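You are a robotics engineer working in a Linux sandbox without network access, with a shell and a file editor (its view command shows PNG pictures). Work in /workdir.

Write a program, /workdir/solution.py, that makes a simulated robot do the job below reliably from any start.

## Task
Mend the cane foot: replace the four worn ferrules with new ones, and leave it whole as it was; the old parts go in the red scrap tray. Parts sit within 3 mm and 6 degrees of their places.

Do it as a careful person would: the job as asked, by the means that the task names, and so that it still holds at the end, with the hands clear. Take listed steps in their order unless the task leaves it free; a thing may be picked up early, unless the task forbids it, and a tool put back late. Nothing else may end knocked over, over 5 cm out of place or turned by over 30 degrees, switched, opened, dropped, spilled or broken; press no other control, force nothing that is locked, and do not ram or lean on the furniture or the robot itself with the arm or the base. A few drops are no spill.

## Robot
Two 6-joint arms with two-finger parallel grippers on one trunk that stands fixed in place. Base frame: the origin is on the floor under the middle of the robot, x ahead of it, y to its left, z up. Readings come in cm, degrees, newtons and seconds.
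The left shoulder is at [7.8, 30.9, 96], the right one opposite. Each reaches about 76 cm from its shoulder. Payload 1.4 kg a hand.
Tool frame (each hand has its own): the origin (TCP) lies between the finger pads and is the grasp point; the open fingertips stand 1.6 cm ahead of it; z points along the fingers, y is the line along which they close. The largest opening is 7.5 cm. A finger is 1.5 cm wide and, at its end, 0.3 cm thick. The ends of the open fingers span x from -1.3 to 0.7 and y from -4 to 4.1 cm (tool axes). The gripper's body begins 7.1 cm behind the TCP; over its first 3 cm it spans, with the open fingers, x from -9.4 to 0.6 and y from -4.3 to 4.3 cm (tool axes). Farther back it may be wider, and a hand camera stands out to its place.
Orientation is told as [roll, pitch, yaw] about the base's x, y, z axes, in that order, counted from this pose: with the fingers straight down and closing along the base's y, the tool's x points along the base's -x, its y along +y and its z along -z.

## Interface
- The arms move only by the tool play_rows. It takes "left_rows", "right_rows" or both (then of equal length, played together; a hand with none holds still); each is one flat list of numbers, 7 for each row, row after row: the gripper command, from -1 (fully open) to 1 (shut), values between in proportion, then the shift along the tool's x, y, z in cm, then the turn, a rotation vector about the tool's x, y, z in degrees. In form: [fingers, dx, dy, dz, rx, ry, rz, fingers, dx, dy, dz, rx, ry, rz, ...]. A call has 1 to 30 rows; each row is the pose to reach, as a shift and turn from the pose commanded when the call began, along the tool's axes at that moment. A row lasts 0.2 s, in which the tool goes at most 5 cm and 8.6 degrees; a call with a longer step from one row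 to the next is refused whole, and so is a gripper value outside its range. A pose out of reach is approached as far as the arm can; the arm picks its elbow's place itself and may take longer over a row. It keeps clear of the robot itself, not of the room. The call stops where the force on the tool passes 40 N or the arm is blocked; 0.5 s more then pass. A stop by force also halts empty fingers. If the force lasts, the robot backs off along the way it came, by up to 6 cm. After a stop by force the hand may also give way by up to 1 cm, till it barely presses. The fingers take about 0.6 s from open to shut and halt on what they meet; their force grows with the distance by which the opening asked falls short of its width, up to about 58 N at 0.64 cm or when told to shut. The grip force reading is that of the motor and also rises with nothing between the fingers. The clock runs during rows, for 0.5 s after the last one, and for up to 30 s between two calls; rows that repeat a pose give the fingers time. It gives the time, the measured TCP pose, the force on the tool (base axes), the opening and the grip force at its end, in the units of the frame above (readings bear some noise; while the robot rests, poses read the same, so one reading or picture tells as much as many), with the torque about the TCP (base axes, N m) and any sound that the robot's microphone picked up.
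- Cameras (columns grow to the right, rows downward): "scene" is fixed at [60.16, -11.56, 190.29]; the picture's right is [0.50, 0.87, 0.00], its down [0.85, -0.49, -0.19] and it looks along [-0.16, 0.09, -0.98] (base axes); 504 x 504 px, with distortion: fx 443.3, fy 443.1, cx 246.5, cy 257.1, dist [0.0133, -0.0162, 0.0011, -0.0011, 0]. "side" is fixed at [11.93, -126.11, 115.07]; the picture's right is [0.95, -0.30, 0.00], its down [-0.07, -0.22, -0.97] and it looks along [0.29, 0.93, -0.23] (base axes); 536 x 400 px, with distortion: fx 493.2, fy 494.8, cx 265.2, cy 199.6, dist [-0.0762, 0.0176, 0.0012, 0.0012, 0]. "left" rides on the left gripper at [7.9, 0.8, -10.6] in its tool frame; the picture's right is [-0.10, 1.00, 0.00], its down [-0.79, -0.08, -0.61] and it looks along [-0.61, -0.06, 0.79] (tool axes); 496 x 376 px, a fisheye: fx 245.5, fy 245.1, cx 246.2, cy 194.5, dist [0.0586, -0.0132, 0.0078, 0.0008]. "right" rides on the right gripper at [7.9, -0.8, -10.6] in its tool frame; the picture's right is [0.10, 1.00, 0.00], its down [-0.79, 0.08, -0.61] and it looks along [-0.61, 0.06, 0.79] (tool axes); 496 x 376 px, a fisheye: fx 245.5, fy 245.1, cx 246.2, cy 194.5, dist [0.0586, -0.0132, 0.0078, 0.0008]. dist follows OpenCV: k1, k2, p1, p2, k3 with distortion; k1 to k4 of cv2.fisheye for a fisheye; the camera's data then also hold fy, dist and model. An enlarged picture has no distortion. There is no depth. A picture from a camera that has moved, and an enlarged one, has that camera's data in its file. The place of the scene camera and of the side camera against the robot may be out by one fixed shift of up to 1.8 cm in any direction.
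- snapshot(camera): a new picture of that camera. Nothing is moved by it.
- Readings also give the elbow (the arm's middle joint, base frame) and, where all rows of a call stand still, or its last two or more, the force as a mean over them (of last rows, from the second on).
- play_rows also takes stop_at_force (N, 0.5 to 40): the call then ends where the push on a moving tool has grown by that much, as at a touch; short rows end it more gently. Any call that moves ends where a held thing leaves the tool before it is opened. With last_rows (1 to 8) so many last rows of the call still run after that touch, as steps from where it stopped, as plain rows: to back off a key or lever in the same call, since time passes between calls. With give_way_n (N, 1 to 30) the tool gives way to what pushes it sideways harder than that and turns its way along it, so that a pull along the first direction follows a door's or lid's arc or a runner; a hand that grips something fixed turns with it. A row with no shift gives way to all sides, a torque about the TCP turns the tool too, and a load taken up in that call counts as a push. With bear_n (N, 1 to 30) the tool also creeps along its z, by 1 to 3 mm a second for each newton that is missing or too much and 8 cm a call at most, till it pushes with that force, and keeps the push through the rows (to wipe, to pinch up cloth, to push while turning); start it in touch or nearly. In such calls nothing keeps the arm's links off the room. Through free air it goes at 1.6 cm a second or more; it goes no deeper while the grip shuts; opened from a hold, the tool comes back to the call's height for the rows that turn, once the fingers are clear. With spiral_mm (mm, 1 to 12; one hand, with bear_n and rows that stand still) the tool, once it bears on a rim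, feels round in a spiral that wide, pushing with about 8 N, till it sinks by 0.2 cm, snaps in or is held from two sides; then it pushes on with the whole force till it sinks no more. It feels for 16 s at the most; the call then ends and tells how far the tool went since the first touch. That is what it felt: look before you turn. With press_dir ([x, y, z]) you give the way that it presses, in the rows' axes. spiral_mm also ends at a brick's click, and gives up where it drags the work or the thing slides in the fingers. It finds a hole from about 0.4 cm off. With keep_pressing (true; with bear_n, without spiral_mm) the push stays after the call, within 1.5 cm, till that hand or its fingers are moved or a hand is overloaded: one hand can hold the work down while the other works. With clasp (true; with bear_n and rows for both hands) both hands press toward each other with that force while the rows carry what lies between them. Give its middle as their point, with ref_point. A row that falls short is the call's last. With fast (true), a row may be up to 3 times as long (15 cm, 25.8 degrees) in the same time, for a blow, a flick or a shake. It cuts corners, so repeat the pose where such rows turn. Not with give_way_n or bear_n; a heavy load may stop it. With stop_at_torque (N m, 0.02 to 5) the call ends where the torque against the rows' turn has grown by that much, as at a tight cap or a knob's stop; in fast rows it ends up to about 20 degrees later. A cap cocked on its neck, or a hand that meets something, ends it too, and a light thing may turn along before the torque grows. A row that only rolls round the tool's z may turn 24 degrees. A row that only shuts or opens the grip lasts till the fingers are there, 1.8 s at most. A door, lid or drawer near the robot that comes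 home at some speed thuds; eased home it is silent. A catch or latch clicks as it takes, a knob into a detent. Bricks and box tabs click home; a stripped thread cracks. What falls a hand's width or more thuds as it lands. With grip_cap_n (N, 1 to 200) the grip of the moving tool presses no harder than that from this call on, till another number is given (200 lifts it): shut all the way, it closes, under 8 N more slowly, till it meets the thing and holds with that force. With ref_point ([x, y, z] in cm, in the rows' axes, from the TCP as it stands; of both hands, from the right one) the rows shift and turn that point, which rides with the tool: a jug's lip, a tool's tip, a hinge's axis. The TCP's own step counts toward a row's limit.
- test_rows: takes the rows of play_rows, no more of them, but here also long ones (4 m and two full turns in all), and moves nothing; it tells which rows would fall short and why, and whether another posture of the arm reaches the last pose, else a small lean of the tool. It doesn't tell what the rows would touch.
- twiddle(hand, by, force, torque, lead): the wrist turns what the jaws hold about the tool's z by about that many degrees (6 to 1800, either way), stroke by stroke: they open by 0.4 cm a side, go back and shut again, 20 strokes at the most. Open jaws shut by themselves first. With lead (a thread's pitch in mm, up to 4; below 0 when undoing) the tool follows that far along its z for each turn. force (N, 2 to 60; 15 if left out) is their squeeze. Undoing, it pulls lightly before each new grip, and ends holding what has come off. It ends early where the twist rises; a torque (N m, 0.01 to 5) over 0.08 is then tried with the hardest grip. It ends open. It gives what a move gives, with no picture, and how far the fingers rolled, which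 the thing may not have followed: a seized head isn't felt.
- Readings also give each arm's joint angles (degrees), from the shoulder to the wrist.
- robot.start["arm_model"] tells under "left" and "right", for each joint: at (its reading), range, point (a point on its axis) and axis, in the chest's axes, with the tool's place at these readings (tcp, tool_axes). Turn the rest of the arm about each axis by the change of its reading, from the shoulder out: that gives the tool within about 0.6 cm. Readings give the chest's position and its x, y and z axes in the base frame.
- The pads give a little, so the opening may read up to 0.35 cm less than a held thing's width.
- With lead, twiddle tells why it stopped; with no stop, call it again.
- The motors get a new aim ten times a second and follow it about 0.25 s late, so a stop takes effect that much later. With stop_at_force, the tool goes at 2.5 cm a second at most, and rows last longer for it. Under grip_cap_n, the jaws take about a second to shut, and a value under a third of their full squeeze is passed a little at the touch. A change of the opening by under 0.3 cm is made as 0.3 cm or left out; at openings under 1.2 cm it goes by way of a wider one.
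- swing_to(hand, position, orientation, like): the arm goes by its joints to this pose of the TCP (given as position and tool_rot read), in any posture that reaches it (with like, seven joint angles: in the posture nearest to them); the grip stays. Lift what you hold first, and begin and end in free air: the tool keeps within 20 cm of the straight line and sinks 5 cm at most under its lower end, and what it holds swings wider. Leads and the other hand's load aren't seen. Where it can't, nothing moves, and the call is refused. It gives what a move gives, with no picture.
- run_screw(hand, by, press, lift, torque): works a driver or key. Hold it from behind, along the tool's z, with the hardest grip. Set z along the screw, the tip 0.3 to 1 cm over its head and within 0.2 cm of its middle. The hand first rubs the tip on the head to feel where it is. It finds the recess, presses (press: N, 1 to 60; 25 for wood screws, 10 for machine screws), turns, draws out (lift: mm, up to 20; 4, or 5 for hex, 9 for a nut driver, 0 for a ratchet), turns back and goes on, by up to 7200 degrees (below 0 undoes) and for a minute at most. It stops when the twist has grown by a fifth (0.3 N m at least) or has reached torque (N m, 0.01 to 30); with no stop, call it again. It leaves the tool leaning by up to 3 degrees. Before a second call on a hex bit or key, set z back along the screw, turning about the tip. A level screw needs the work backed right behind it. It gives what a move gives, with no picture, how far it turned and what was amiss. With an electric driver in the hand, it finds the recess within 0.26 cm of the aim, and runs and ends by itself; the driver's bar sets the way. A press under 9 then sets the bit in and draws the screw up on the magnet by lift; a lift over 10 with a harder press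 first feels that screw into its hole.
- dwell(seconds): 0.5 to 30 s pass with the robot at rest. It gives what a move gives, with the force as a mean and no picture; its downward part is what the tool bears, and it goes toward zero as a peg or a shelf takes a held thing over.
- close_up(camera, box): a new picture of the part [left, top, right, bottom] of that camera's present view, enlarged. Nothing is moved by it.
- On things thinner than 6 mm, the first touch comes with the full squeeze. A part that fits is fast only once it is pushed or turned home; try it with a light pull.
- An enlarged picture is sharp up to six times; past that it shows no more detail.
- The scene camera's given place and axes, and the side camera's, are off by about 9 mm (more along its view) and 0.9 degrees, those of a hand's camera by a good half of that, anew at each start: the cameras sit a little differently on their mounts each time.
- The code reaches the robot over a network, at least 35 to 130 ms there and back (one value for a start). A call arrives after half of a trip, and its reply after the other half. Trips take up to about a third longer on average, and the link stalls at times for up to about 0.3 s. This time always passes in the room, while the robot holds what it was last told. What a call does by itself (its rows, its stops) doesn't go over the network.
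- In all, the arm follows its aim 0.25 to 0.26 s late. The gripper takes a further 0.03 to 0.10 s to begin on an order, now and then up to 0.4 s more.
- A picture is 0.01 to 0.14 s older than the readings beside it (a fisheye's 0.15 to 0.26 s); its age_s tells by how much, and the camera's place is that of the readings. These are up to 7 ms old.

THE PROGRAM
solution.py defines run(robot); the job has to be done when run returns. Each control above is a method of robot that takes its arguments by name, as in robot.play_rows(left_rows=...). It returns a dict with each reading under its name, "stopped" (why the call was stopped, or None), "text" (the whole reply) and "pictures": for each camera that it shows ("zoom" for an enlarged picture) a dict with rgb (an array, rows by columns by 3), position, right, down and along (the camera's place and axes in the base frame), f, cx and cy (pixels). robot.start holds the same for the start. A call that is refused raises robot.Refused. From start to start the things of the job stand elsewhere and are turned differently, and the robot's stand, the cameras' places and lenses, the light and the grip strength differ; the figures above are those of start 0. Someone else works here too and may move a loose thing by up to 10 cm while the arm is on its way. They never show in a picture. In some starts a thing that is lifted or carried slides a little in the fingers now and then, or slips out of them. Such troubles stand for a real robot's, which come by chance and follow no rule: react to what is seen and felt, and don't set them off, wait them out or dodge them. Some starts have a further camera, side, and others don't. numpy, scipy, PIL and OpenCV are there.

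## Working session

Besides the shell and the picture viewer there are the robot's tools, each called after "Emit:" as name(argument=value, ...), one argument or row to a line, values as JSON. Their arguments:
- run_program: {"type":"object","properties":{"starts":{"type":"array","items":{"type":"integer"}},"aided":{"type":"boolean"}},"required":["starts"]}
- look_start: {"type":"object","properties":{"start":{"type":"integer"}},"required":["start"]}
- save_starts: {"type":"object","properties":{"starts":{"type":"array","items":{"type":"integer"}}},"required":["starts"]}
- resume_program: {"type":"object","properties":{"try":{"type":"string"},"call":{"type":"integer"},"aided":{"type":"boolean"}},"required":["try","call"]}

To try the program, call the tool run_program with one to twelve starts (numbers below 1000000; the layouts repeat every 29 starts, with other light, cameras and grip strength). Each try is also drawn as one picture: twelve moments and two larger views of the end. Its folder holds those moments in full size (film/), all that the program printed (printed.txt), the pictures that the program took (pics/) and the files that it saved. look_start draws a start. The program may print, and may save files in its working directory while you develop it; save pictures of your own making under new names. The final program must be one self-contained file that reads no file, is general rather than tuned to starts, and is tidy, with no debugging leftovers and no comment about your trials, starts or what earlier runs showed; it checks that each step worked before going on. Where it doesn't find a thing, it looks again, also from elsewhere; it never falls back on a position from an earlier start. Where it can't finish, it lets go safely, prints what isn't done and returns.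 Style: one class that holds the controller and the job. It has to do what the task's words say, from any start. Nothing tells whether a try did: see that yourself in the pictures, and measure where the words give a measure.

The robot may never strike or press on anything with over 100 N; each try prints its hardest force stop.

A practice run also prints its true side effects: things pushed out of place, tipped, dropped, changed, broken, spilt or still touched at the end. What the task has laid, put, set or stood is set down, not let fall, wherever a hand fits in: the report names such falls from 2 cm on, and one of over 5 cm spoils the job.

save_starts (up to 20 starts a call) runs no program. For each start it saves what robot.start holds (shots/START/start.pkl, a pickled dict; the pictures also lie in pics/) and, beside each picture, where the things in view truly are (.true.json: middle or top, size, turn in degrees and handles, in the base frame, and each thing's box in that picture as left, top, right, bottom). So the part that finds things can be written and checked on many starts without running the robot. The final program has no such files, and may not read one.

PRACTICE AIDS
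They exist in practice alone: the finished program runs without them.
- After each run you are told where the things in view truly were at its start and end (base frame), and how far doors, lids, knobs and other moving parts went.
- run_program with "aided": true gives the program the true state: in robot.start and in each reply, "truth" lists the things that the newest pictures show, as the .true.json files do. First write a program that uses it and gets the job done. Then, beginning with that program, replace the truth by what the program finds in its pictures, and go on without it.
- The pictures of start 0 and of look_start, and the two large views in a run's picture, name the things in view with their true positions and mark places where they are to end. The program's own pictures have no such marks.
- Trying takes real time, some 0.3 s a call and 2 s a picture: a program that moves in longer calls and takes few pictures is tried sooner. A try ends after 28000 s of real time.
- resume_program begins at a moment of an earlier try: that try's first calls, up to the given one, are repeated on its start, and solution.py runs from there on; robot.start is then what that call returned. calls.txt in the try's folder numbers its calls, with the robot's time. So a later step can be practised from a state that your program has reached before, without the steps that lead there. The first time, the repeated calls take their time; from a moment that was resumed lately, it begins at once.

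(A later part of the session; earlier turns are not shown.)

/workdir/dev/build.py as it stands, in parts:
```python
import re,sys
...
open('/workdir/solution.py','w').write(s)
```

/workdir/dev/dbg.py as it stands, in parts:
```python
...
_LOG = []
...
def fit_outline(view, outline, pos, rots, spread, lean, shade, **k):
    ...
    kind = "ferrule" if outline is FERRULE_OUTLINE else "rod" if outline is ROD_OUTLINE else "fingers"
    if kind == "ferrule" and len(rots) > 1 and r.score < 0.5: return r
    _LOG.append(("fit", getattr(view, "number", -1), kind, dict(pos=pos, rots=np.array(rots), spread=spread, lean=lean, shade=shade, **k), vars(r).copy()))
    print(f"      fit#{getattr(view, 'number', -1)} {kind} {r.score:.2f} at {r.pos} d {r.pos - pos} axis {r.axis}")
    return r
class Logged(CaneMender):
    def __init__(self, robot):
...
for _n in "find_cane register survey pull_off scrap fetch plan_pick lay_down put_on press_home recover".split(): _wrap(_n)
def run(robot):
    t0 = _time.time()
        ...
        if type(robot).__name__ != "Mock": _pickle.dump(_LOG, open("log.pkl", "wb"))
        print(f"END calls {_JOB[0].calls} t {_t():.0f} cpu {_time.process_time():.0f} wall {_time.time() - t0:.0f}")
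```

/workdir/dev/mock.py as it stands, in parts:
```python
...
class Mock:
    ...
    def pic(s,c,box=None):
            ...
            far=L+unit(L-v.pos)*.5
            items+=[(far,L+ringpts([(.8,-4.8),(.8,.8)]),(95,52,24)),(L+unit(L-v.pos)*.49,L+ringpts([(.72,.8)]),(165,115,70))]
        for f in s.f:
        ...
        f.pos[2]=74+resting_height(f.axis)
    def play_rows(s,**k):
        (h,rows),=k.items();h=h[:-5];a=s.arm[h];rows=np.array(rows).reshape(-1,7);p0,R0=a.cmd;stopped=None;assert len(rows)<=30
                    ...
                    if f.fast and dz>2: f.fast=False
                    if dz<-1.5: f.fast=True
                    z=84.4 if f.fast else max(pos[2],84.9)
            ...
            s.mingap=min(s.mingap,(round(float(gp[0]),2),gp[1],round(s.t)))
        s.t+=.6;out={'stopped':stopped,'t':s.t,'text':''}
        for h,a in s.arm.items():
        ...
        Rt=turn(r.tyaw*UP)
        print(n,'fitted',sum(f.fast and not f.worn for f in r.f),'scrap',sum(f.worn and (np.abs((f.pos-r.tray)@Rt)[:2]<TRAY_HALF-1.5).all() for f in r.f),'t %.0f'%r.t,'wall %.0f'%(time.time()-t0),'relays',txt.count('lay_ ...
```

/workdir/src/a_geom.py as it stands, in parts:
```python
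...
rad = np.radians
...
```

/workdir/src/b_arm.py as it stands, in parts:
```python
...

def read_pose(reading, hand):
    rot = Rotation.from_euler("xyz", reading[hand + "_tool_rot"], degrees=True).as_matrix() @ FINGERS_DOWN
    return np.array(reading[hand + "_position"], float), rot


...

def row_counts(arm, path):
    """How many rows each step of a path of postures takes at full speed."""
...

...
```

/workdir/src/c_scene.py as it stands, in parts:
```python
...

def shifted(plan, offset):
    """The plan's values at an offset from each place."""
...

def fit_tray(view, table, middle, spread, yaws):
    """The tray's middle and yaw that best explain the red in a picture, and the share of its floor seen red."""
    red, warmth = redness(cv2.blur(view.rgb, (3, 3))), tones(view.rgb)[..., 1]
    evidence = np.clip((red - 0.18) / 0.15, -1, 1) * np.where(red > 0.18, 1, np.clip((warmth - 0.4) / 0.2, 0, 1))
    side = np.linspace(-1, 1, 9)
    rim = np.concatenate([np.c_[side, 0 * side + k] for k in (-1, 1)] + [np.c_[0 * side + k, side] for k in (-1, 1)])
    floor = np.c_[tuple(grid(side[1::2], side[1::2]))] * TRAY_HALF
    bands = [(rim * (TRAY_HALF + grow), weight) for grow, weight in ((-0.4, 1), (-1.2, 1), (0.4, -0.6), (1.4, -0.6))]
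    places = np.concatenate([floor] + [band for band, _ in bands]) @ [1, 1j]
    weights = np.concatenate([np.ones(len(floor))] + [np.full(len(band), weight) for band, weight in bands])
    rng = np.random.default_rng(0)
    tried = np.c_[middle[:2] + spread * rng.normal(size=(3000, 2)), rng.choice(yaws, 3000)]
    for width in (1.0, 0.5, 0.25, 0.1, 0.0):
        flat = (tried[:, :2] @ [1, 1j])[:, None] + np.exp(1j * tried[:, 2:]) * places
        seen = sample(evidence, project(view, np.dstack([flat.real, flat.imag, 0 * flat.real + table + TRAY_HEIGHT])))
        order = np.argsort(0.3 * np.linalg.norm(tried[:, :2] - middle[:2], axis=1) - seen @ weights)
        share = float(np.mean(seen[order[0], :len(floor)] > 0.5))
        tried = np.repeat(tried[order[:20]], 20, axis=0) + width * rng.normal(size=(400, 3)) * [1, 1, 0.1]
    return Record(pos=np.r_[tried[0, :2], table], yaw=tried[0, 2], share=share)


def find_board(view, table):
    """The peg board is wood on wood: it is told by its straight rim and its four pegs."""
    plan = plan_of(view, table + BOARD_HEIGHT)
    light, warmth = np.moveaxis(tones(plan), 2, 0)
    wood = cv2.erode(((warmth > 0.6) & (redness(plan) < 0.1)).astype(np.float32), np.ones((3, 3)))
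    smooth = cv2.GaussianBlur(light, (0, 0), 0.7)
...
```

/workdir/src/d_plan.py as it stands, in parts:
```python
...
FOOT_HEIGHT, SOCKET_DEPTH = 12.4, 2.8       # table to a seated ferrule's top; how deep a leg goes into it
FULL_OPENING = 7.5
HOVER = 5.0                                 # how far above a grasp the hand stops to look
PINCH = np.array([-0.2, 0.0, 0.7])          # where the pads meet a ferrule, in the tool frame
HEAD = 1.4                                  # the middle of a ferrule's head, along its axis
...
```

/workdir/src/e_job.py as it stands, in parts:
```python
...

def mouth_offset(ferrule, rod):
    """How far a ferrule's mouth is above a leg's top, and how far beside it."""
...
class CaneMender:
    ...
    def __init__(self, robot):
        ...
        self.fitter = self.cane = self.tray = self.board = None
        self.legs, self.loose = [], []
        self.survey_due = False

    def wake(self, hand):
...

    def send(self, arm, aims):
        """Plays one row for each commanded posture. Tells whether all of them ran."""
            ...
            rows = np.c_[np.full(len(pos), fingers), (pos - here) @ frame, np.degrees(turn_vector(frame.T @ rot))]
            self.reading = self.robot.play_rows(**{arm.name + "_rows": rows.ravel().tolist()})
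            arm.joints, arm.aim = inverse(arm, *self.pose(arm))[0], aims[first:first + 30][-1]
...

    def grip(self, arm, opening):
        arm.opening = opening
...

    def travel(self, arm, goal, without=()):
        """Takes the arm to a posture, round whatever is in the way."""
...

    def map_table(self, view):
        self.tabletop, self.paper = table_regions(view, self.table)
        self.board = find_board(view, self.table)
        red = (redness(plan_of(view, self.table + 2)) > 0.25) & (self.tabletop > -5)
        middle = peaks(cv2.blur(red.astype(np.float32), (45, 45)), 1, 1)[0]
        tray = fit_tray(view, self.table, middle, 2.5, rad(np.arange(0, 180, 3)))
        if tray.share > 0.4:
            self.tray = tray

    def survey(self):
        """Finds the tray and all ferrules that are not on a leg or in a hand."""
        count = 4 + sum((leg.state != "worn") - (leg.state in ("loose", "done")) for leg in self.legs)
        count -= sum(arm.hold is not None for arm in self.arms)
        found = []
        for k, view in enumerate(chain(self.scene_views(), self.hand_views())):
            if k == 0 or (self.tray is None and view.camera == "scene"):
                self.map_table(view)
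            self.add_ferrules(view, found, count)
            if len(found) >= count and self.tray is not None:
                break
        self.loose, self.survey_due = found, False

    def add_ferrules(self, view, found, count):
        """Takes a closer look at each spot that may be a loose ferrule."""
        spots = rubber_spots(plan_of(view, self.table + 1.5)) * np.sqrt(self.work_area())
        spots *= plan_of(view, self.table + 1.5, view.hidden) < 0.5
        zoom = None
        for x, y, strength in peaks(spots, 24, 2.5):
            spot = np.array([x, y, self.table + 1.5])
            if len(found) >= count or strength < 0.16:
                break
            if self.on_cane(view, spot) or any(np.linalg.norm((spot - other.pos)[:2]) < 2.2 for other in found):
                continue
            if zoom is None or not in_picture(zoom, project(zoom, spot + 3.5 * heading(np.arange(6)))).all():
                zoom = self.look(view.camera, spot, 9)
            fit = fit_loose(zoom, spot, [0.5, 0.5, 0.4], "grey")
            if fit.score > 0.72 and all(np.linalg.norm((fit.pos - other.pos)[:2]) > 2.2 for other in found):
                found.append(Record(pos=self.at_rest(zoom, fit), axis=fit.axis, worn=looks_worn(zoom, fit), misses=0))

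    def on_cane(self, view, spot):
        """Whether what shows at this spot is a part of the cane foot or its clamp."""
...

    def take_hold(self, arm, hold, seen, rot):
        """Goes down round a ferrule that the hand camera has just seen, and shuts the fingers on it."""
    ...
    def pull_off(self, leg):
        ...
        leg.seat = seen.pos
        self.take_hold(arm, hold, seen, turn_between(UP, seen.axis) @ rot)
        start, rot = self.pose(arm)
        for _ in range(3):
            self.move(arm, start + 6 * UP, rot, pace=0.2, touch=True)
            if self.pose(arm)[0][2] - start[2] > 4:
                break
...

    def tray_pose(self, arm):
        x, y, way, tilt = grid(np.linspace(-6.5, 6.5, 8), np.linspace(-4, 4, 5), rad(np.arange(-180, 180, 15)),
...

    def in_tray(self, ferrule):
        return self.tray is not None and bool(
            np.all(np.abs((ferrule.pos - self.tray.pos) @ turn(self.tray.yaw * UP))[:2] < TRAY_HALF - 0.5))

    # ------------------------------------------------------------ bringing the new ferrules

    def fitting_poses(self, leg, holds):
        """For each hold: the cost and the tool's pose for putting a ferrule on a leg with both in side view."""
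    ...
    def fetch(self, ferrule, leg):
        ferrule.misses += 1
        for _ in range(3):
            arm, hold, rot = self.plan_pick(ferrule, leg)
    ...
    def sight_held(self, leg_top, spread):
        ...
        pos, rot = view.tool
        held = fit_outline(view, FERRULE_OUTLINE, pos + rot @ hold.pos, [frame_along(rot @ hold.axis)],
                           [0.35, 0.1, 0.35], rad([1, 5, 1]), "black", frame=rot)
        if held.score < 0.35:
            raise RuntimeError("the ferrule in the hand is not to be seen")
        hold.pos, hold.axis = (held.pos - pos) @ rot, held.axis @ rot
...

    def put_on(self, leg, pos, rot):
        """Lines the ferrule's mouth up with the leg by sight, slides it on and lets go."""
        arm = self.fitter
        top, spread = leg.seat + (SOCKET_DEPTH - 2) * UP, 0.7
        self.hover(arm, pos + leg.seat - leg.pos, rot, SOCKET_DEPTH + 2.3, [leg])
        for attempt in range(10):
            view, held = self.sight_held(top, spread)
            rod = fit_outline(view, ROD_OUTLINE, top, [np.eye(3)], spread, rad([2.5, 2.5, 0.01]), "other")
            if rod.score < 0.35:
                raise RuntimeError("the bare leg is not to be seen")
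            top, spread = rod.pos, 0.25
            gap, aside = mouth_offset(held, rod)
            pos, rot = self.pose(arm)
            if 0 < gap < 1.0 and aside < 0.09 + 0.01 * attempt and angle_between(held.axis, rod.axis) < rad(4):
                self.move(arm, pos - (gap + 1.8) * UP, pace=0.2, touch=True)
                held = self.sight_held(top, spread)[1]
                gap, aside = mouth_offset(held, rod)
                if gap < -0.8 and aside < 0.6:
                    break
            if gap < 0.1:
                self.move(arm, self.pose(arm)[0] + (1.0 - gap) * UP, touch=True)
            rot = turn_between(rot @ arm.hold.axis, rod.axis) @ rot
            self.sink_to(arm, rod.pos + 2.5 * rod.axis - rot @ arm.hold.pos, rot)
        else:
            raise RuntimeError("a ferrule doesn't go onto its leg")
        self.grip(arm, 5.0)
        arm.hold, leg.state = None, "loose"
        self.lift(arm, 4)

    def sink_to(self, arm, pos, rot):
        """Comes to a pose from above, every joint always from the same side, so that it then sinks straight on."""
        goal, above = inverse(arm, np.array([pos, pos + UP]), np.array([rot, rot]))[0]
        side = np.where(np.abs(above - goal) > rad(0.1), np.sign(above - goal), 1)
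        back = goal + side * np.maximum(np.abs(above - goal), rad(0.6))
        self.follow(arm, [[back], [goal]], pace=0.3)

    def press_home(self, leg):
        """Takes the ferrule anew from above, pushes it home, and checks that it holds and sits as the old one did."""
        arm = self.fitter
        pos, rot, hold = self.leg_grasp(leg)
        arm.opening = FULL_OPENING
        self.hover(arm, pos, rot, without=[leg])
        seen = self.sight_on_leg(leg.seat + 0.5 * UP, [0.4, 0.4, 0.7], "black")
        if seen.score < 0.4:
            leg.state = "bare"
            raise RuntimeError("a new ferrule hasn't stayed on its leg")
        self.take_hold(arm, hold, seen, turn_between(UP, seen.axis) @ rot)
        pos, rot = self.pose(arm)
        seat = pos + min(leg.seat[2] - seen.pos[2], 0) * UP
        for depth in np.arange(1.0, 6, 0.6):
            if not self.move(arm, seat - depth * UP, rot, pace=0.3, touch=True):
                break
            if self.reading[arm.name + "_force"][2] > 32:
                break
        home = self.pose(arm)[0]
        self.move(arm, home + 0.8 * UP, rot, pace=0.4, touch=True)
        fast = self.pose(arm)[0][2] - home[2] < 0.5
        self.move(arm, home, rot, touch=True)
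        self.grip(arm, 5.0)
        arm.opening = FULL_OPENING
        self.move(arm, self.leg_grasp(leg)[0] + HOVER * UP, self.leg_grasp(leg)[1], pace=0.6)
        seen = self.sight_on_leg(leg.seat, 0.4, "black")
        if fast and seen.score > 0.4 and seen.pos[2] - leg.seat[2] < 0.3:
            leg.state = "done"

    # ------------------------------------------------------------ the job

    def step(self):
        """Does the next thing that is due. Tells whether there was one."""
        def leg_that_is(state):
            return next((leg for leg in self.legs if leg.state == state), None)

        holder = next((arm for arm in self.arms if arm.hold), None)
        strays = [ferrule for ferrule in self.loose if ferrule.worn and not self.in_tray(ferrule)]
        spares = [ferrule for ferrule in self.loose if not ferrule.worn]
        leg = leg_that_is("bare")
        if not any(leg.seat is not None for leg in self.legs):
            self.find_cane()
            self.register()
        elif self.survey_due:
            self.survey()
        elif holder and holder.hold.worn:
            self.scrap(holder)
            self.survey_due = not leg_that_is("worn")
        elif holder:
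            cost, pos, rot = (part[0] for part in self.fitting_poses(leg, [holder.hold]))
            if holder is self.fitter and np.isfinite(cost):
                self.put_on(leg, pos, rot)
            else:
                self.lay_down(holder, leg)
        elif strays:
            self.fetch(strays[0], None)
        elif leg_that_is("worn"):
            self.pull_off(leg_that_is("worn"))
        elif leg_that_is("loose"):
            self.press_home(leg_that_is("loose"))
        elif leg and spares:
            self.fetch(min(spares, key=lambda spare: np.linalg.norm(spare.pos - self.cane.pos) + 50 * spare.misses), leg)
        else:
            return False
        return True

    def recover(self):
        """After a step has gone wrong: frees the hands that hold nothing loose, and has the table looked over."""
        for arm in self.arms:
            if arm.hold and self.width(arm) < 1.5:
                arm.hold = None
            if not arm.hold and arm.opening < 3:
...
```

View /workdir/dev/m1.png

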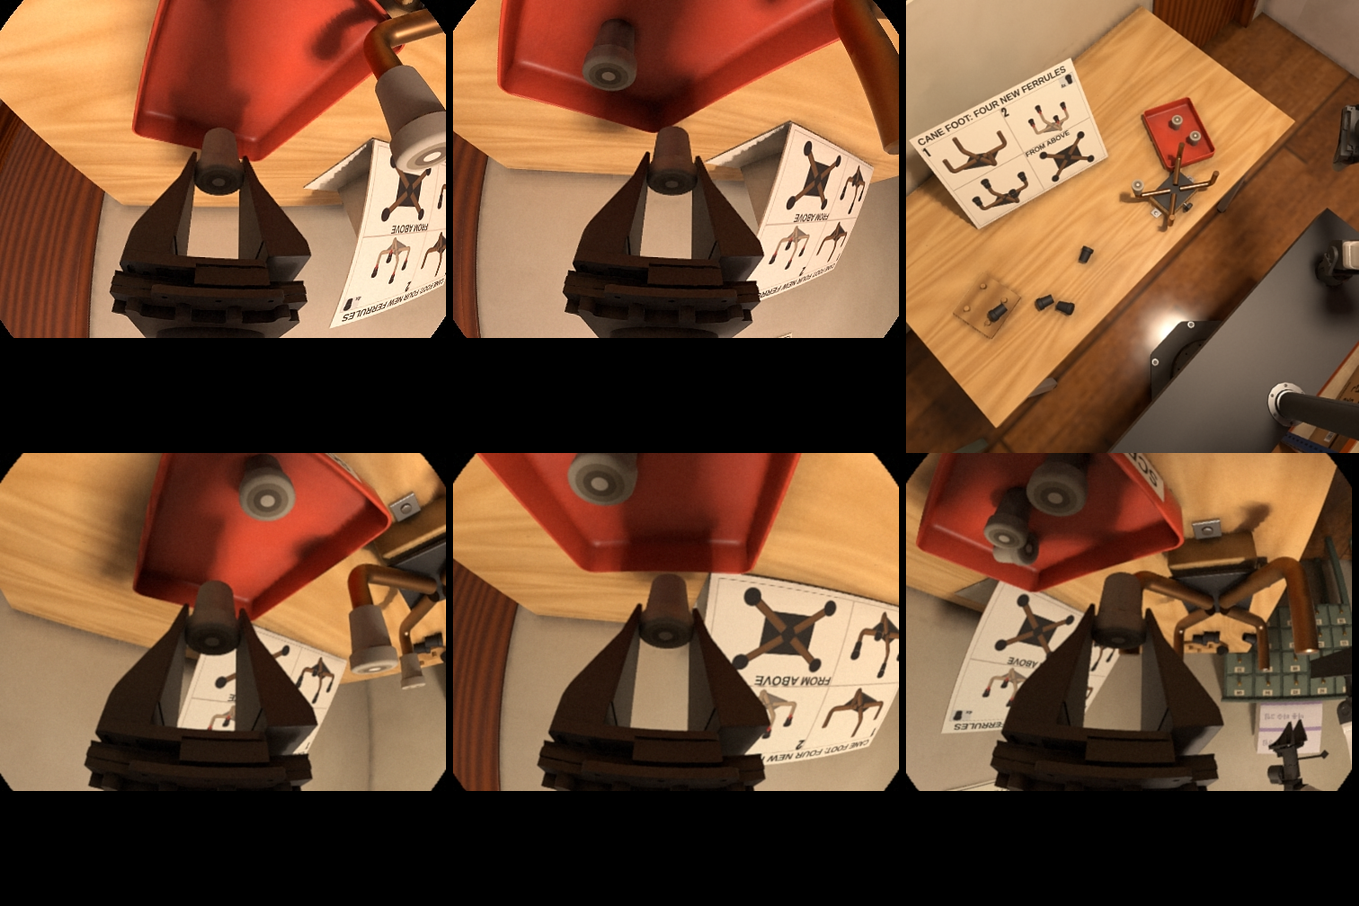

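```bash
cd /workdir; python - <<'E'
def sub(s,old,new):
    assert s.count(old)==1,(s.count(old),old)
    return s.replace(old,new)
def between(s,a,b,new):
    i=s.index(a);j=s.index(b,i);return s[:i]+new+s[j:]
# ---- arm
s=open('src/b_arm.py').read()
s=sub(s,'''

def read_pose''','''
STIFFNESS = np.array([80.0, 80, 80, 10, 10, 10])    # N m per radian


def read_pose''')
s=s.replace('spots','places')
s=sub(s,'''def row_counts''','''def strain(arm, joints, force):
    """How far past a posture the joints must be commanded for the tool to exert a force, and no twist."""
    levers = (forward(arm, joints + 1e-4 * np.eye(6))[0] - forward(arm, joints)[0]) / 1e-4 / 100
    return levers @ force / STIFFNESS


def row_counts''')
open('src/b_arm.py','w').write(s)
# ---- scene
s=open('src/c_scene.py').read()
s=between(s,'def fit_tray','def find_board','''def fit_tray(view, table, middle, spread, yaws):
    """The tray's middle and yaw whose silhouette best covers the red in a picture, and the share of it seen red."""
    around = np.arange(-21, 21.1, 0.75)
    pixels = project(view, np.r_[middle[:2], table + TRAY_HEIGHT] + np.c_[tuple(grid(around, around, [0]))])
    pixels = pixels[in_picture(view, pixels) & (sample(view.hidden, pixels) < 0.5)]
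    if len(pixels) < 20:
        return Record(pos=middle, yaw=yaws[0], share=0.0)
    colours = sample(cv2.blur(view.rgb, (3, 3)), pixels)[None]
    red, warmth = redness(colours)[0], tones(colours)[0, :, 1]
    evidence = np.clip((red - 0.18) / 0.15, -1, 1) * np.where(red > 0.18, 1, np.clip((warmth - 0.4) / 0.2, 0, 1))
    levels = [((on_level(view, pixels, table + height) @ [1, 1j, 0]).astype(np.complex64), TRAY_HALF - inset)
              for height, inset in ((TRAY_HEIGHT, 0.0), (0.5, 0.7))]
    rng = np.random.default_rng(0)
    tried = np.c_[middle[:2] + spread * rng.normal(size=(1500, 2)), rng.choice(yaws, 1500)]
    for width in (1.0, 0.5, 0.25, 0.1, 0.0):
        inside = False
        for places, half in levels:
            local = (places - (tried[:, :2] @ [1, 1j])[:, None]) * np.exp(-1j * tried[:, 2:])
            inside = inside | (np.abs(local.real) < half[0]) & (np.abs(local.imag) < half[1])
        order = np.argsort(1.5 * np.linalg.norm(tried[:, :2] - middle[:2], axis=1) - inside @ evidence)
        share = np.sum(evidence[inside[order[0]]] > 0.5) / max(inside[order[0]].sum(), 60)
        tried = np.repeat(tried[order[:15]], 15, axis=0) + width * rng.normal(size=(225, 3)) * [1, 1, 0.1]
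    return Record(pos=np.r_[tried[0, :2], table], yaw=tried[0, 2], share=float(share))


''')
s=sub(s,'''def shifted(''','''def leg_wears(view, top):
    """What a picture from above shows at the top of a leg: "new" or "worn" rubber, or "bare" metal."""
    pixels = project(view, top + np.concatenate([reach * heading(rad(np.arange(0, 360, 30))) for reach in (0.4, 0.8, 1.2)]))
    light, warmth = sample(cv2.blur(tones(view.rgb), (3, 3)), pixels).T
    if np.percentile(warmth, 85) > 0.55:
        return "bare"
    return "worn" if np.median(light) > np.percentile(tones(view.rgb)[..., 0], 75) - 0.55 else "new"


def shifted(''')
open('src/c_scene.py','w').write(s)
# ---- job
s=open('src/e_job.py').read()
s=sub(s,'''        self.legs, self.loose = [], []
        self.survey_due = False
''','''        self.legs, self.loose = [], []      # loose: the ferrules on the table or in the tray
        self.missed = []                    # where a hand has looked for a ferrule in vain
        self.scrapped = 0
        self.survey_due = self.recovery_due = False
''')
s=sub(s,'def send(self, arm, aims):','def send(self, arm, aims, **options):')
s=sub(s,'''rows.ravel().tolist()})''','''rows.ravel().tolist()}, **options)''')
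s=between(s,'    def grip(self','    def travel','''    def grip(self, arm, opening, force=200):
        arm.opening = opening
        self.send(arm, np.array([arm.aim] * 2), grip_cap_n=force)

    def bear(self, arm, joints, force):
        """From a posture at which the tool is held fast, pulls straight up with that force (below zero: pushes)."""
        return self.follow(arm, [[joints + strain(arm, joints, force * UP)]], pace=0.3, touch=True)

''')
s=between(s,'    def map_table','    def on_cane','''    def map_table(self, view):
        self.tabletop, self.paper = table_regions(view, self.table)
        board = find_board(view, self.table)
        if self.board is None or board.score > 0.8 * self.board.score:
            self.board = board
        red = (redness(plan_of(view, self.table + 2)) > 0.25) & (self.tabletop > -15)
        middle = peaks(cv2.blur(red.astype(np.float32), (45, 45)), 1, 1)[0]
        tray = fit_tray(view, self.table, middle, 2.5, rad(np.arange(0, 180, 3)))
        if tray.share > 0.5:
            self.tray_is_at(tray)

    def tray_is_at(self, tray):
        """Takes note of the tray's place; what lay in it has come along."""
        for ferrule in filter(self.in_tray, self.loose):
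            ferrule.pos = ferrule.pos + tray.pos - self.tray.pos
        self.tray = tray

    def in_tray(self, ferrule):
        return self.tray is not None and bool(
            np.all(np.abs((ferrule.pos - self.tray.pos) @ turn(self.tray.yaw * UP))[:2] < TRAY_HALF - 0.5))

    def survey(self):
        """Finds the tray, what each leg wears, and all ferrules that are not on a leg or in a hand."""
        found = []
        for k, view in enumerate(chain(self.scene_views(), self.hand_views())):
            if k == 0 or (self.tray is None and view.camera == "scene"):
                self.map_table(view)
                self.inspect_legs()
            self.add_ferrules(view, found)
            if self.tray is not None and not self.unaccounted(found):
                break
        hidden = [old for old in self.loose if old.worn and self.in_tray(old) and not nearby(old.pos, found, 2.8)]
        self.loose, self.survey_due = found + hidden[:max(self.scrapped - sum(map(self.in_tray, found)), 0)], False

    def unaccounted(self, loose):
        """How many of the eight ferrules are neither among these nor on a leg, in a hand or in the tray."""
        held = [arm.hold for arm in self.arms if arm.hold]
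        new = sum(not thing.worn for thing in loose + held) + sum(leg.state in ("loose", "done") for leg in self.legs)
        worn = sum(thing.worn for thing in loose + held) + sum(leg.state == "worn" for leg in self.legs)
        worn += max(self.scrapped - sum(thing.worn and self.in_tray(thing) for thing in loose), 0)
        return max(4 - new, 0) + max(4 - worn, 0)

    def inspect_legs(self):
        view = self.look("scene", self.cane.pos + FOOT_HEIGHT * UP, 13)
        for leg in self.legs:
            if sample(view.hidden, project(view, leg.pos[None]))[0] < 0.5:
                wears = leg_wears(view, leg.pos + 2 * UP)
                if wears != "new":
                    leg.state = wears
                elif leg.state != "done":
                    leg.state = "loose"

    def add_ferrules(self, view, found):
        """Takes a closer look at each spot that may be a loose ferrule."""
        spots = rubber_spots(plan_of(view, self.table + 1.5)) * np.sqrt(self.work_area())
        spots *= plan_of(view, self.table + 1.5, view.hidden) < 0.5
        zoom = None
        for x, y, strength in peaks(spots, 24, 2.5):
            spot = np.array([x, y, self.table + 1.5])
            if strength < (0.16 if self.unaccounted(found) else 0.35):
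                break
            if self.on_cane(view, spot) or nearby(spot, found, 2.2) or nearby(spot, self.missed, 2.2) > 1:
                continue
            if zoom is None or not in_picture(zoom, project(zoom, spot + 3.5 * heading(np.arange(6)))).all():
                zoom = self.look(view.camera, spot, 9)
            fit = fit_loose(zoom, spot, [0.5, 0.5, 0.4], "grey")
            pos = self.at_rest(zoom, fit)
            if fit.score > 0.72 and not nearby(pos, found, 2.2):
                found.append(Record(pos=pos, axis=fit.axis, worn=looks_worn(zoom, fit)))

''')
s=sub(s,'''def mouth_offset''','''def nearby(pos, things, reach):
    """How many of the things lie within reach of a place, as seen from above."""
    return sum(np.linalg.norm((thing.pos - pos)[:2]) < reach for thing in things)


def mouth_offset''')
s=between(s,'    def take_hold','    def tray_pose','''    def take_hold(self, arm, hold, seen, rot, force):
        """Goes down round a ferrule that the hand camera has just seen, and shuts the fingers on it."""
        pos = seen.pos - rot @ hold.pos
        arm.opening = hold.width + 1.6
        self.move(arm, pos, rot, pace=0.5)
        if np.linalg.norm(self.pose(arm)[0] - pos) > 0.3:
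            self.move(arm, pos, rot, touch=True)
        self.grip(arm, 0, force)
        if self.width(arm) > hold.width + 0.1:
            self.grip(arm, 0, force)
        if not hold.width - 1.3 < self.width(arm) < hold.width + 0.3:
            raise RuntimeError(f"the {arm.name} hand shut on {self.width(arm):.1f} cm, which is no ferrule")

    def pull_off(self, leg):
        arm = self.fitter
        pos, rot, hold = self.leg_grasp(leg)
        arm.opening = FULL_OPENING
        self.hover(arm, pos, rot, without=[leg])
        seen = self.sight_on_leg(leg.pos, 0.8, "grey")
        if seen.score < 0.45:
            raise RuntimeError("a worn ferrule is not to be seen on its leg")
        leg.seat = seen.pos
        self.take_hold(arm, hold, seen, turn_between(UP, seen.axis) @ rot, FIRM_GRIP)
        (start, rot), joints = self.pose(arm), arm.joints
        for force in (24, 32, 40):
            self.bear(arm, joints, force)
            if self.pose(arm)[0][2] - start[2] > 2:
                break
        else:
            self.bear(arm, joints, 0)
            raise RuntimeError("a worn ferrule doesn't come off")
        self.check_hold(arm)
        leg.state, hold.worn = "bare", True
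        arm.hold = hold
        self.move(arm, start + max(6, self.pose(arm)[0][2] - start[2]) * UP, rot, pace=0.6, touch=True)

    def scrap(self, arm):
        """Sets the worn ferrule in the hand down on a free part of the tray's floor."""
        if self.tray is None:
            raise RuntimeError("the scrap tray is not to be seen")
        for attempt in range(5):
            pos, rot = self.tray_pose(arm)
            self.hover(arm, pos, rot, 6)
            view = self.look(arm.name)
            tray = fit_tray(view, self.table, self.tray.pos, 3.5, self.tray.yaw + rad(np.arange(-30, 31, 3)))
            if tray.share < 0.4:
                raise RuntimeError("the scrap tray is no longer where it stood")
            spot = (pos + rot @ arm.hold.pos) * [1, 1, 0] + self.table * UP
            around = project(view, spot + 1.5 * heading(np.arange(12) * np.pi / 6))
            seen = in_picture(view, around) & (sample(view.hidden, around) < 0.5)
            if np.linalg.norm(tray.pos - self.tray.pos) > 2.5 + 0.5 * attempt:
                self.tray_is_at(tray)
            elif np.sum(seen & (sample(redness(view.rgb), around) < 0.1)) > 6 + attempt:
                self.loose.append(Record(pos=spot + 1.6 * UP, axis=UP, worn=True))
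            else:
                self.set_down(arm, pos, rot)
                self.scrapped += 1
                return
        raise RuntimeError("no free place in the scrap tray")

''')
s=s.replace(', misses=0','')
s=between(s,'''    def in_tray(self, ferrule):
        return self.tray is not None and bool(
            np.all(np.abs((ferrule.pos - self.tray.pos) @ turn(self.tray.yaw * UP))[:2] < TRAY_HALF - 0.5))

    # ---''','    def fitting_poses','''    # ------------------------------------------------------------ bringing the new ferrules

''')
s=sub(s,'''        ferrule.misses += 1
''','''        self.missed.append(Record(pos=ferrule.pos))
''')
s=sub(s,'''seen.axis) @ rot)
                arm.hold = Record(**vars(hold), worn=ferrule.worn)
                self.loose = [other for other in self.loose if other is not ferrule]
                return self.lift(arm)
''','''seen.axis) @ rot, LIGHT_GRIP)
                arm.hold = Record(**vars(hold), worn=ferrule.worn)
                self.loose = [other for other in self.loose if other is not ferrule]
                self.missed.pop()
                self.lift(arm)
                return self.check_hold(arm)
''')
s=sub(s,'''        held = fit_outline(view, FERRULE_OUTLINE, pos + rot @ hold.pos, [frame_along(rot @ hold.axis)],
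                           [0.35, 0.1, 0.35], rad([1, 5, 1]), "black", frame=rot)
        if held.score < 0.35:
''','''        for pivot in rad([0, -20, 20, -40, 40]):
            swing = turn([0, pivot, 0])
            fit = fit_outline(view, FERRULE_OUTLINE, pos + rot @ (PINCH + swing @ (hold.pos - PINCH)),
                              [frame_along(rot @ swing @ hold.axis)], [0.35, 0.1, 0.35], rad([1, 5, 1]), "black", frame=rot)
            held = fit if pivot == 0 or fit.score > held.score + 0.03 else held
            if held.score > 0.72:
                break
        if held.score < 0.45:
''')
s=between(s,'    def put_on','    def sink_to','''    def put_on(self, leg, pos, rot):
        """Lines the ferrule's mouth up with the leg by sight, slides it on and lets go."""
        arm = self.fitter
        arm.hold.tried = True
        rod, axes = Record(pos=leg.seat + (SOCKET_DEPTH - 2) * UP), []
        self.hover(arm, pos + leg.seat - leg.pos, rot, SOCKET_DEPTH + 3.3, [leg])
        for attempt in range(12):
            spread = 0.25 if attempt else 0.8
            view, held = self.sight_held(rod.pos, spread)
            rod = fit_outline(view, ROD_OUTLINE, rod.pos, [np.eye(3)], spread, rad([2.5, 2.5, 0.01]), "other")
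            if rod.score < 0.5:
                raise RuntimeError("the bare leg is not to be seen")
            axes.append(rod.axis)
            rod.axis = unit(np.median(axes + [UP], axis=0))
            gap, aside = mouth_offset(held, rod)
            if 0 < gap < 1.0 and aside < 0.1 + 0.01 * attempt and angle_between(held.axis, rod.axis) < rad(5):
                if self.slide_on(rod, gap):
                    break
                gap = -1.0
            if gap < 0.1:
                self.move(arm, self.pose(arm)[0] + (1.0 - gap) * UP, touch=True)
            rot = turn_between(rot @ arm.hold.axis, rod.axis) @ rot
            if rot[2, 2] > -np.cos(rad(78)):
                raise RuntimeError("a ferrule has swung round in the fingers")
            self.sink_to(arm, rod.pos + 2.5 * rod.axis - rot @ arm.hold.pos, rot)
        else:
            raise RuntimeError("a ferrule doesn't go onto its leg")
        self.grip(arm, 5.0)
        arm.hold, leg.state = None, "loose"
        self.lift(arm, 4)

    def slide_on(self, rod, gap):
        """Lowers the ferrule over the leg in two stages, looking after each. Tells whether it went on."""
        arm = self.fitter
        for depth in (0.9, 2.2):
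            self.move(arm, self.pose(arm)[0] - (gap + depth) * UP, pace=0.2, touch=True)
            gap, aside = mouth_offset(self.sight_held(rod.pos, 0.25)[1], rod)
            if gap > -0.45 * depth or aside > 0.7:
                return False
        return True

''')
s=between(s,'    def press_home','    # ------------------------------------------------------------ the job','''    def press_home(self, leg):
        """Takes the ferrule anew from above, pushes it till it snaps home, and tries it with a light pull."""
        arm = self.fitter
        pos, rot, hold = self.leg_grasp(leg)
        arm.opening = FULL_OPENING
        self.hover(arm, pos, rot, without=[leg])
        seen = self.sight_on_leg(leg.seat + 0.3 * UP, [0.4, 0.4, 0.6], "black")
        if seen.score < 0.45:
            raise RuntimeError("a new ferrule hasn't stayed on its leg")
        self.take_hold(arm, hold, seen, turn_between(UP, seen.axis) @ rot, FIRM_GRIP)
        self.bear(arm, arm.joints, -8)
        joints = arm.joints
        for force in (20, 26, 31, 36, 41):
            if not self.bear(arm, joints, -force) or "heard: snap" in self.reading["text"]:
                break
        self.bear(arm, joints, 0)
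        height = self.pose(arm)[0][2]
        self.bear(arm, joints, 6)
        fast = self.pose(arm)[0][2] - height < 0.45
        self.bear(arm, joints, -3)
        self.grip(arm, 5.0)
        self.lift(arm)
        if not fast:
            raise RuntimeError("a new ferrule doesn't hold on its leg")
        leg.state = "done"

''')
s=s[:s.index('    def step(self)')]+'''    def step(self):
        """Does the next thing that is due. Tells whether there was one."""
        def leg_that_is(state):
            return next((leg for leg in self.legs if leg.state == state), None)

        def effort(ferrule):
            return np.linalg.norm(ferrule.pos - self.cane.pos) + 50 * nearby(ferrule.pos, self.missed, 2.2)

        holder = next((arm for arm in self.arms if arm.hold), None)
        strays = [ferrule for ferrule in self.loose if ferrule.worn and not self.in_tray(ferrule)]
        spares = [ferrule for ferrule in self.loose if not ferrule.worn]
        leg = leg_that_is("bare")
        if self.recovery_due:
            self.recover()
        elif not any(leg.seat is not None for leg in self.legs):
            self.find_cane()
            self.register()
        elif self.survey_due:
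            self.survey()
        elif holder and holder.hold.worn:
            self.scrap(holder)
            self.survey_due = not leg_that_is("worn")
        elif holder:
            self.deliver(holder, leg)
        elif leg_that_is("worn"):
            self.pull_off(leg_that_is("worn"))
        elif strays:
            self.fetch(min(strays, key=effort), None)
        elif leg_that_is("loose"):
            self.press_home(leg_that_is("loose"))
            self.survey_due = not (leg and spares)
        elif leg and spares:
            self.fetch(min(spares, key=effort), leg)
        else:
            return False
        return True

    def deliver(self, arm, leg):
        """Puts the new ferrule in the hand on the leg, or else lays it down where it can be taken better."""
        leg = leg or self.legs[0]
        cost, pos, rot = (part[0] for part in self.fitting_poses(leg, [arm.hold]))
        if arm is self.fitter and leg.state == "bare" and np.isfinite(cost) and not hasattr(arm.hold, "tried"):
            self.put_on(leg, pos, rot)
        else:
            self.lay_down(arm, leg)

    def recover(self):
        """After a step has gone wrong: frees the hands that hold nothing loose, and has the table looked over."""
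        self.recovery_due, self.survey_due = False, bool(self.board)
        for arm in self.arms:
            if arm.hold:
                self.send(arm, np.array([arm.aim] * 8))
                arm.hold = arm.hold if self.width(arm) > 1.5 else None
            if not arm.hold and arm.opening < 3:
                self.grip(arm, 5.0)
            pos, _ = self.pose(arm)
            if pos[2] < self.table + FOOT_HEIGHT + 4 and not arm.parked:
                self.move(arm, pos + 4 * UP, touch=True)

    def withdraw(self):
        """Sets down whatever is still held and draws both arms in."""
        for arm in self.arms:
            if arm.hold:
                self.lay_down(arm, self.legs[0])
        for arm in self.arms:
            self.park(arm)

    def attempt(self, action):
        """What the action returns, or None if it goes wrong."""
        try:
            return action()
        except (RuntimeError, self.robot.Refused) as mishap:
            print("Trouble:", mishap)
            self.recovery_due = True
            return None

    def run(self):
        mishaps = 0
        for _ in range(120):
            busy = self.attempt(self.step)
            mishaps += busy is None
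            if busy is False or mishaps > 14:
                break
        if self.recovery_due:
            self.attempt(self.recover)
        self.attempt(self.withdraw)
        fitted = sum(leg.state == "done" for leg in self.legs)
        if fitted < 4 or self.scrapped < 4:
            print(f"Not done: {4 - fitted} new ferrules are not fitted, {max(4 - self.scrapped, 0)} worn ones not scrapped.")
        else:
            print("Done: four new ferrules are fitted, and the worn ones are in the scrap tray.")


def run(robot):
    CaneMender(robot).run()
'''
open('src/e_job.py','w').write(s)
s=open('src/d_plan.py').read()
s=sub(s,'''FULL_OPENING = 7.5
''','''FULL_OPENING = 7.5
FIRM_GRIP, LIGHT_GRIP = 200, 3              # N; off its leg, a ferrule gives in a firm grip and no longer fits
''')
open('src/d_plan.py','w').write(s)
s=open('dev/mock.py').read()
s=sub(s,"def play_rows(s,**k):","def play_rows(s,grip_cap_n=None,**k):")
s=sub(s,"if dz<-1.5: f.fast=True","if dz<-2.5 and not f.fast: f.fast=True;s.heard='heard: snap'")
s=sub(s,"'text':''}","'text':s.__dict__.pop('heard','')}")
s=s.replace("l[20:] for l in txt.split('\\n') if l.startswith('Trying')","l[9:] for l in txt.split('\\n') if l.startswith('Trouble')")
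s=s.replace("(165,115,70)","(175,110,55)")
open('dev/mock.py','w').write(s)
s=open('dev/dbg.py').read()
s=sub(s,'class Logged','''_lw, _ft, _wn = leg_wears, fit_tray, looks_worn
def leg_wears(view, top):
    r = _lw(view, top); _LOG.append(("leg", view.number, top, r)); print("      leg", r); return r
def fit_tray(view, table, middle, *a):
    r = _ft(view, table, middle, *a); _LOG.append(("tray", getattr(view, "number", -1), (table, middle, *a), vars(r).copy()))
    print(f"      tray#{getattr(view, 'number', -1)} {r.pos} d {(r.pos - middle)[:2]} yaw {np.degrees(r.yaw):.0f} share {r.share:.2f}"); return r
class Logged''')
s=sub(s,'''    if kind == "ferrule" and len(rots) > 1 and r.score < 0.5: return r
''','''    if kind == "ferrule" and len(rots) > 1: return r
''')
s=sub(s,'_lw, _ft','''_fl = fit_loose
def fit_loose(view, pos, spread, shade):
    r = _fl(view, pos, spread, shade)
    _LOG.append(("fit", view.number, "ferrule", dict(pos=pos, spread=spread, shade=shade), vars(r).copy()))
    print(f"      loose#{view.number} {r.score:.2f} at {r.pos} d {r.pos - pos} axis {r.axis}"); return r
_lw, _ft''')
s=sub(s,'''        print(f"END calls''','''        _log_tail()
        print(f"END calls''')
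s=sub(s,'def run(robot):','''def _log_tail():
    print(("." * 99 + "\\n") * 0, end="")
def run(robot):''')
open('dev/dbg.py','w').write(s)
E
python dev/build.py dbg; (timeout 500 python dev/mock.py 0 4 & timeout 500 python dev/mock.py 1 9; wait)
```

```text
0 fitted 2 scrap 4 t 559 wall 58 relays 3 gap (0.06, 'table', 150) ['fall -0.9'] ["a new ferrule doesn't hold on its leg", "a new ferrule doesn't hold on its leg", "a new ferrule doesn't hold on its leg", "a new ferrule doesn't hold on its leg"] Not done: 2 new ferrules are not fitted, 0 worn ones not scrapped.
1 fitted 1 scrap 4 t 514 wall 60 relays 2 gap (0.08, 'cane', 136) ['rim 0.20', 'rim 0.22'] ["a new ferrule doesn't hold on its leg", "a new ferrule doesn't hold on its leg", "a new ferrule doesn't hold on its leg", "a new ferrule doesn't hold on its leg"] Not done: 3 new ferrules are not fitted, 0 worn ones not scrapped.
9 fitted 0 scrap 3 t 208 wall 81 relays 1 gap (0.87, 'cane', 44) [] ['the scrap tray is no longer where it stood', 'the scrap tray is no longer where it stood', 'the scrap tray is no longer where it stood', 'the scrap tray is no longer where it stood'] Not done: 4 new ferrules are not fitted, 2 worn ones not scrapped.
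4 fitted 1 scrap 4 t 493 wall 156 relays 1 gap (0.07, 'cane', 329) [] ['the scrap tray is no longer where it stood', "a new ferrule doesn't hold on its leg", "a new ferrule doesn't hold on its leg", "a new ferrule doesn't hold on its leg"] Not done: 3 new ferrules are not fitted, 0 worn ones not scrapped.
```

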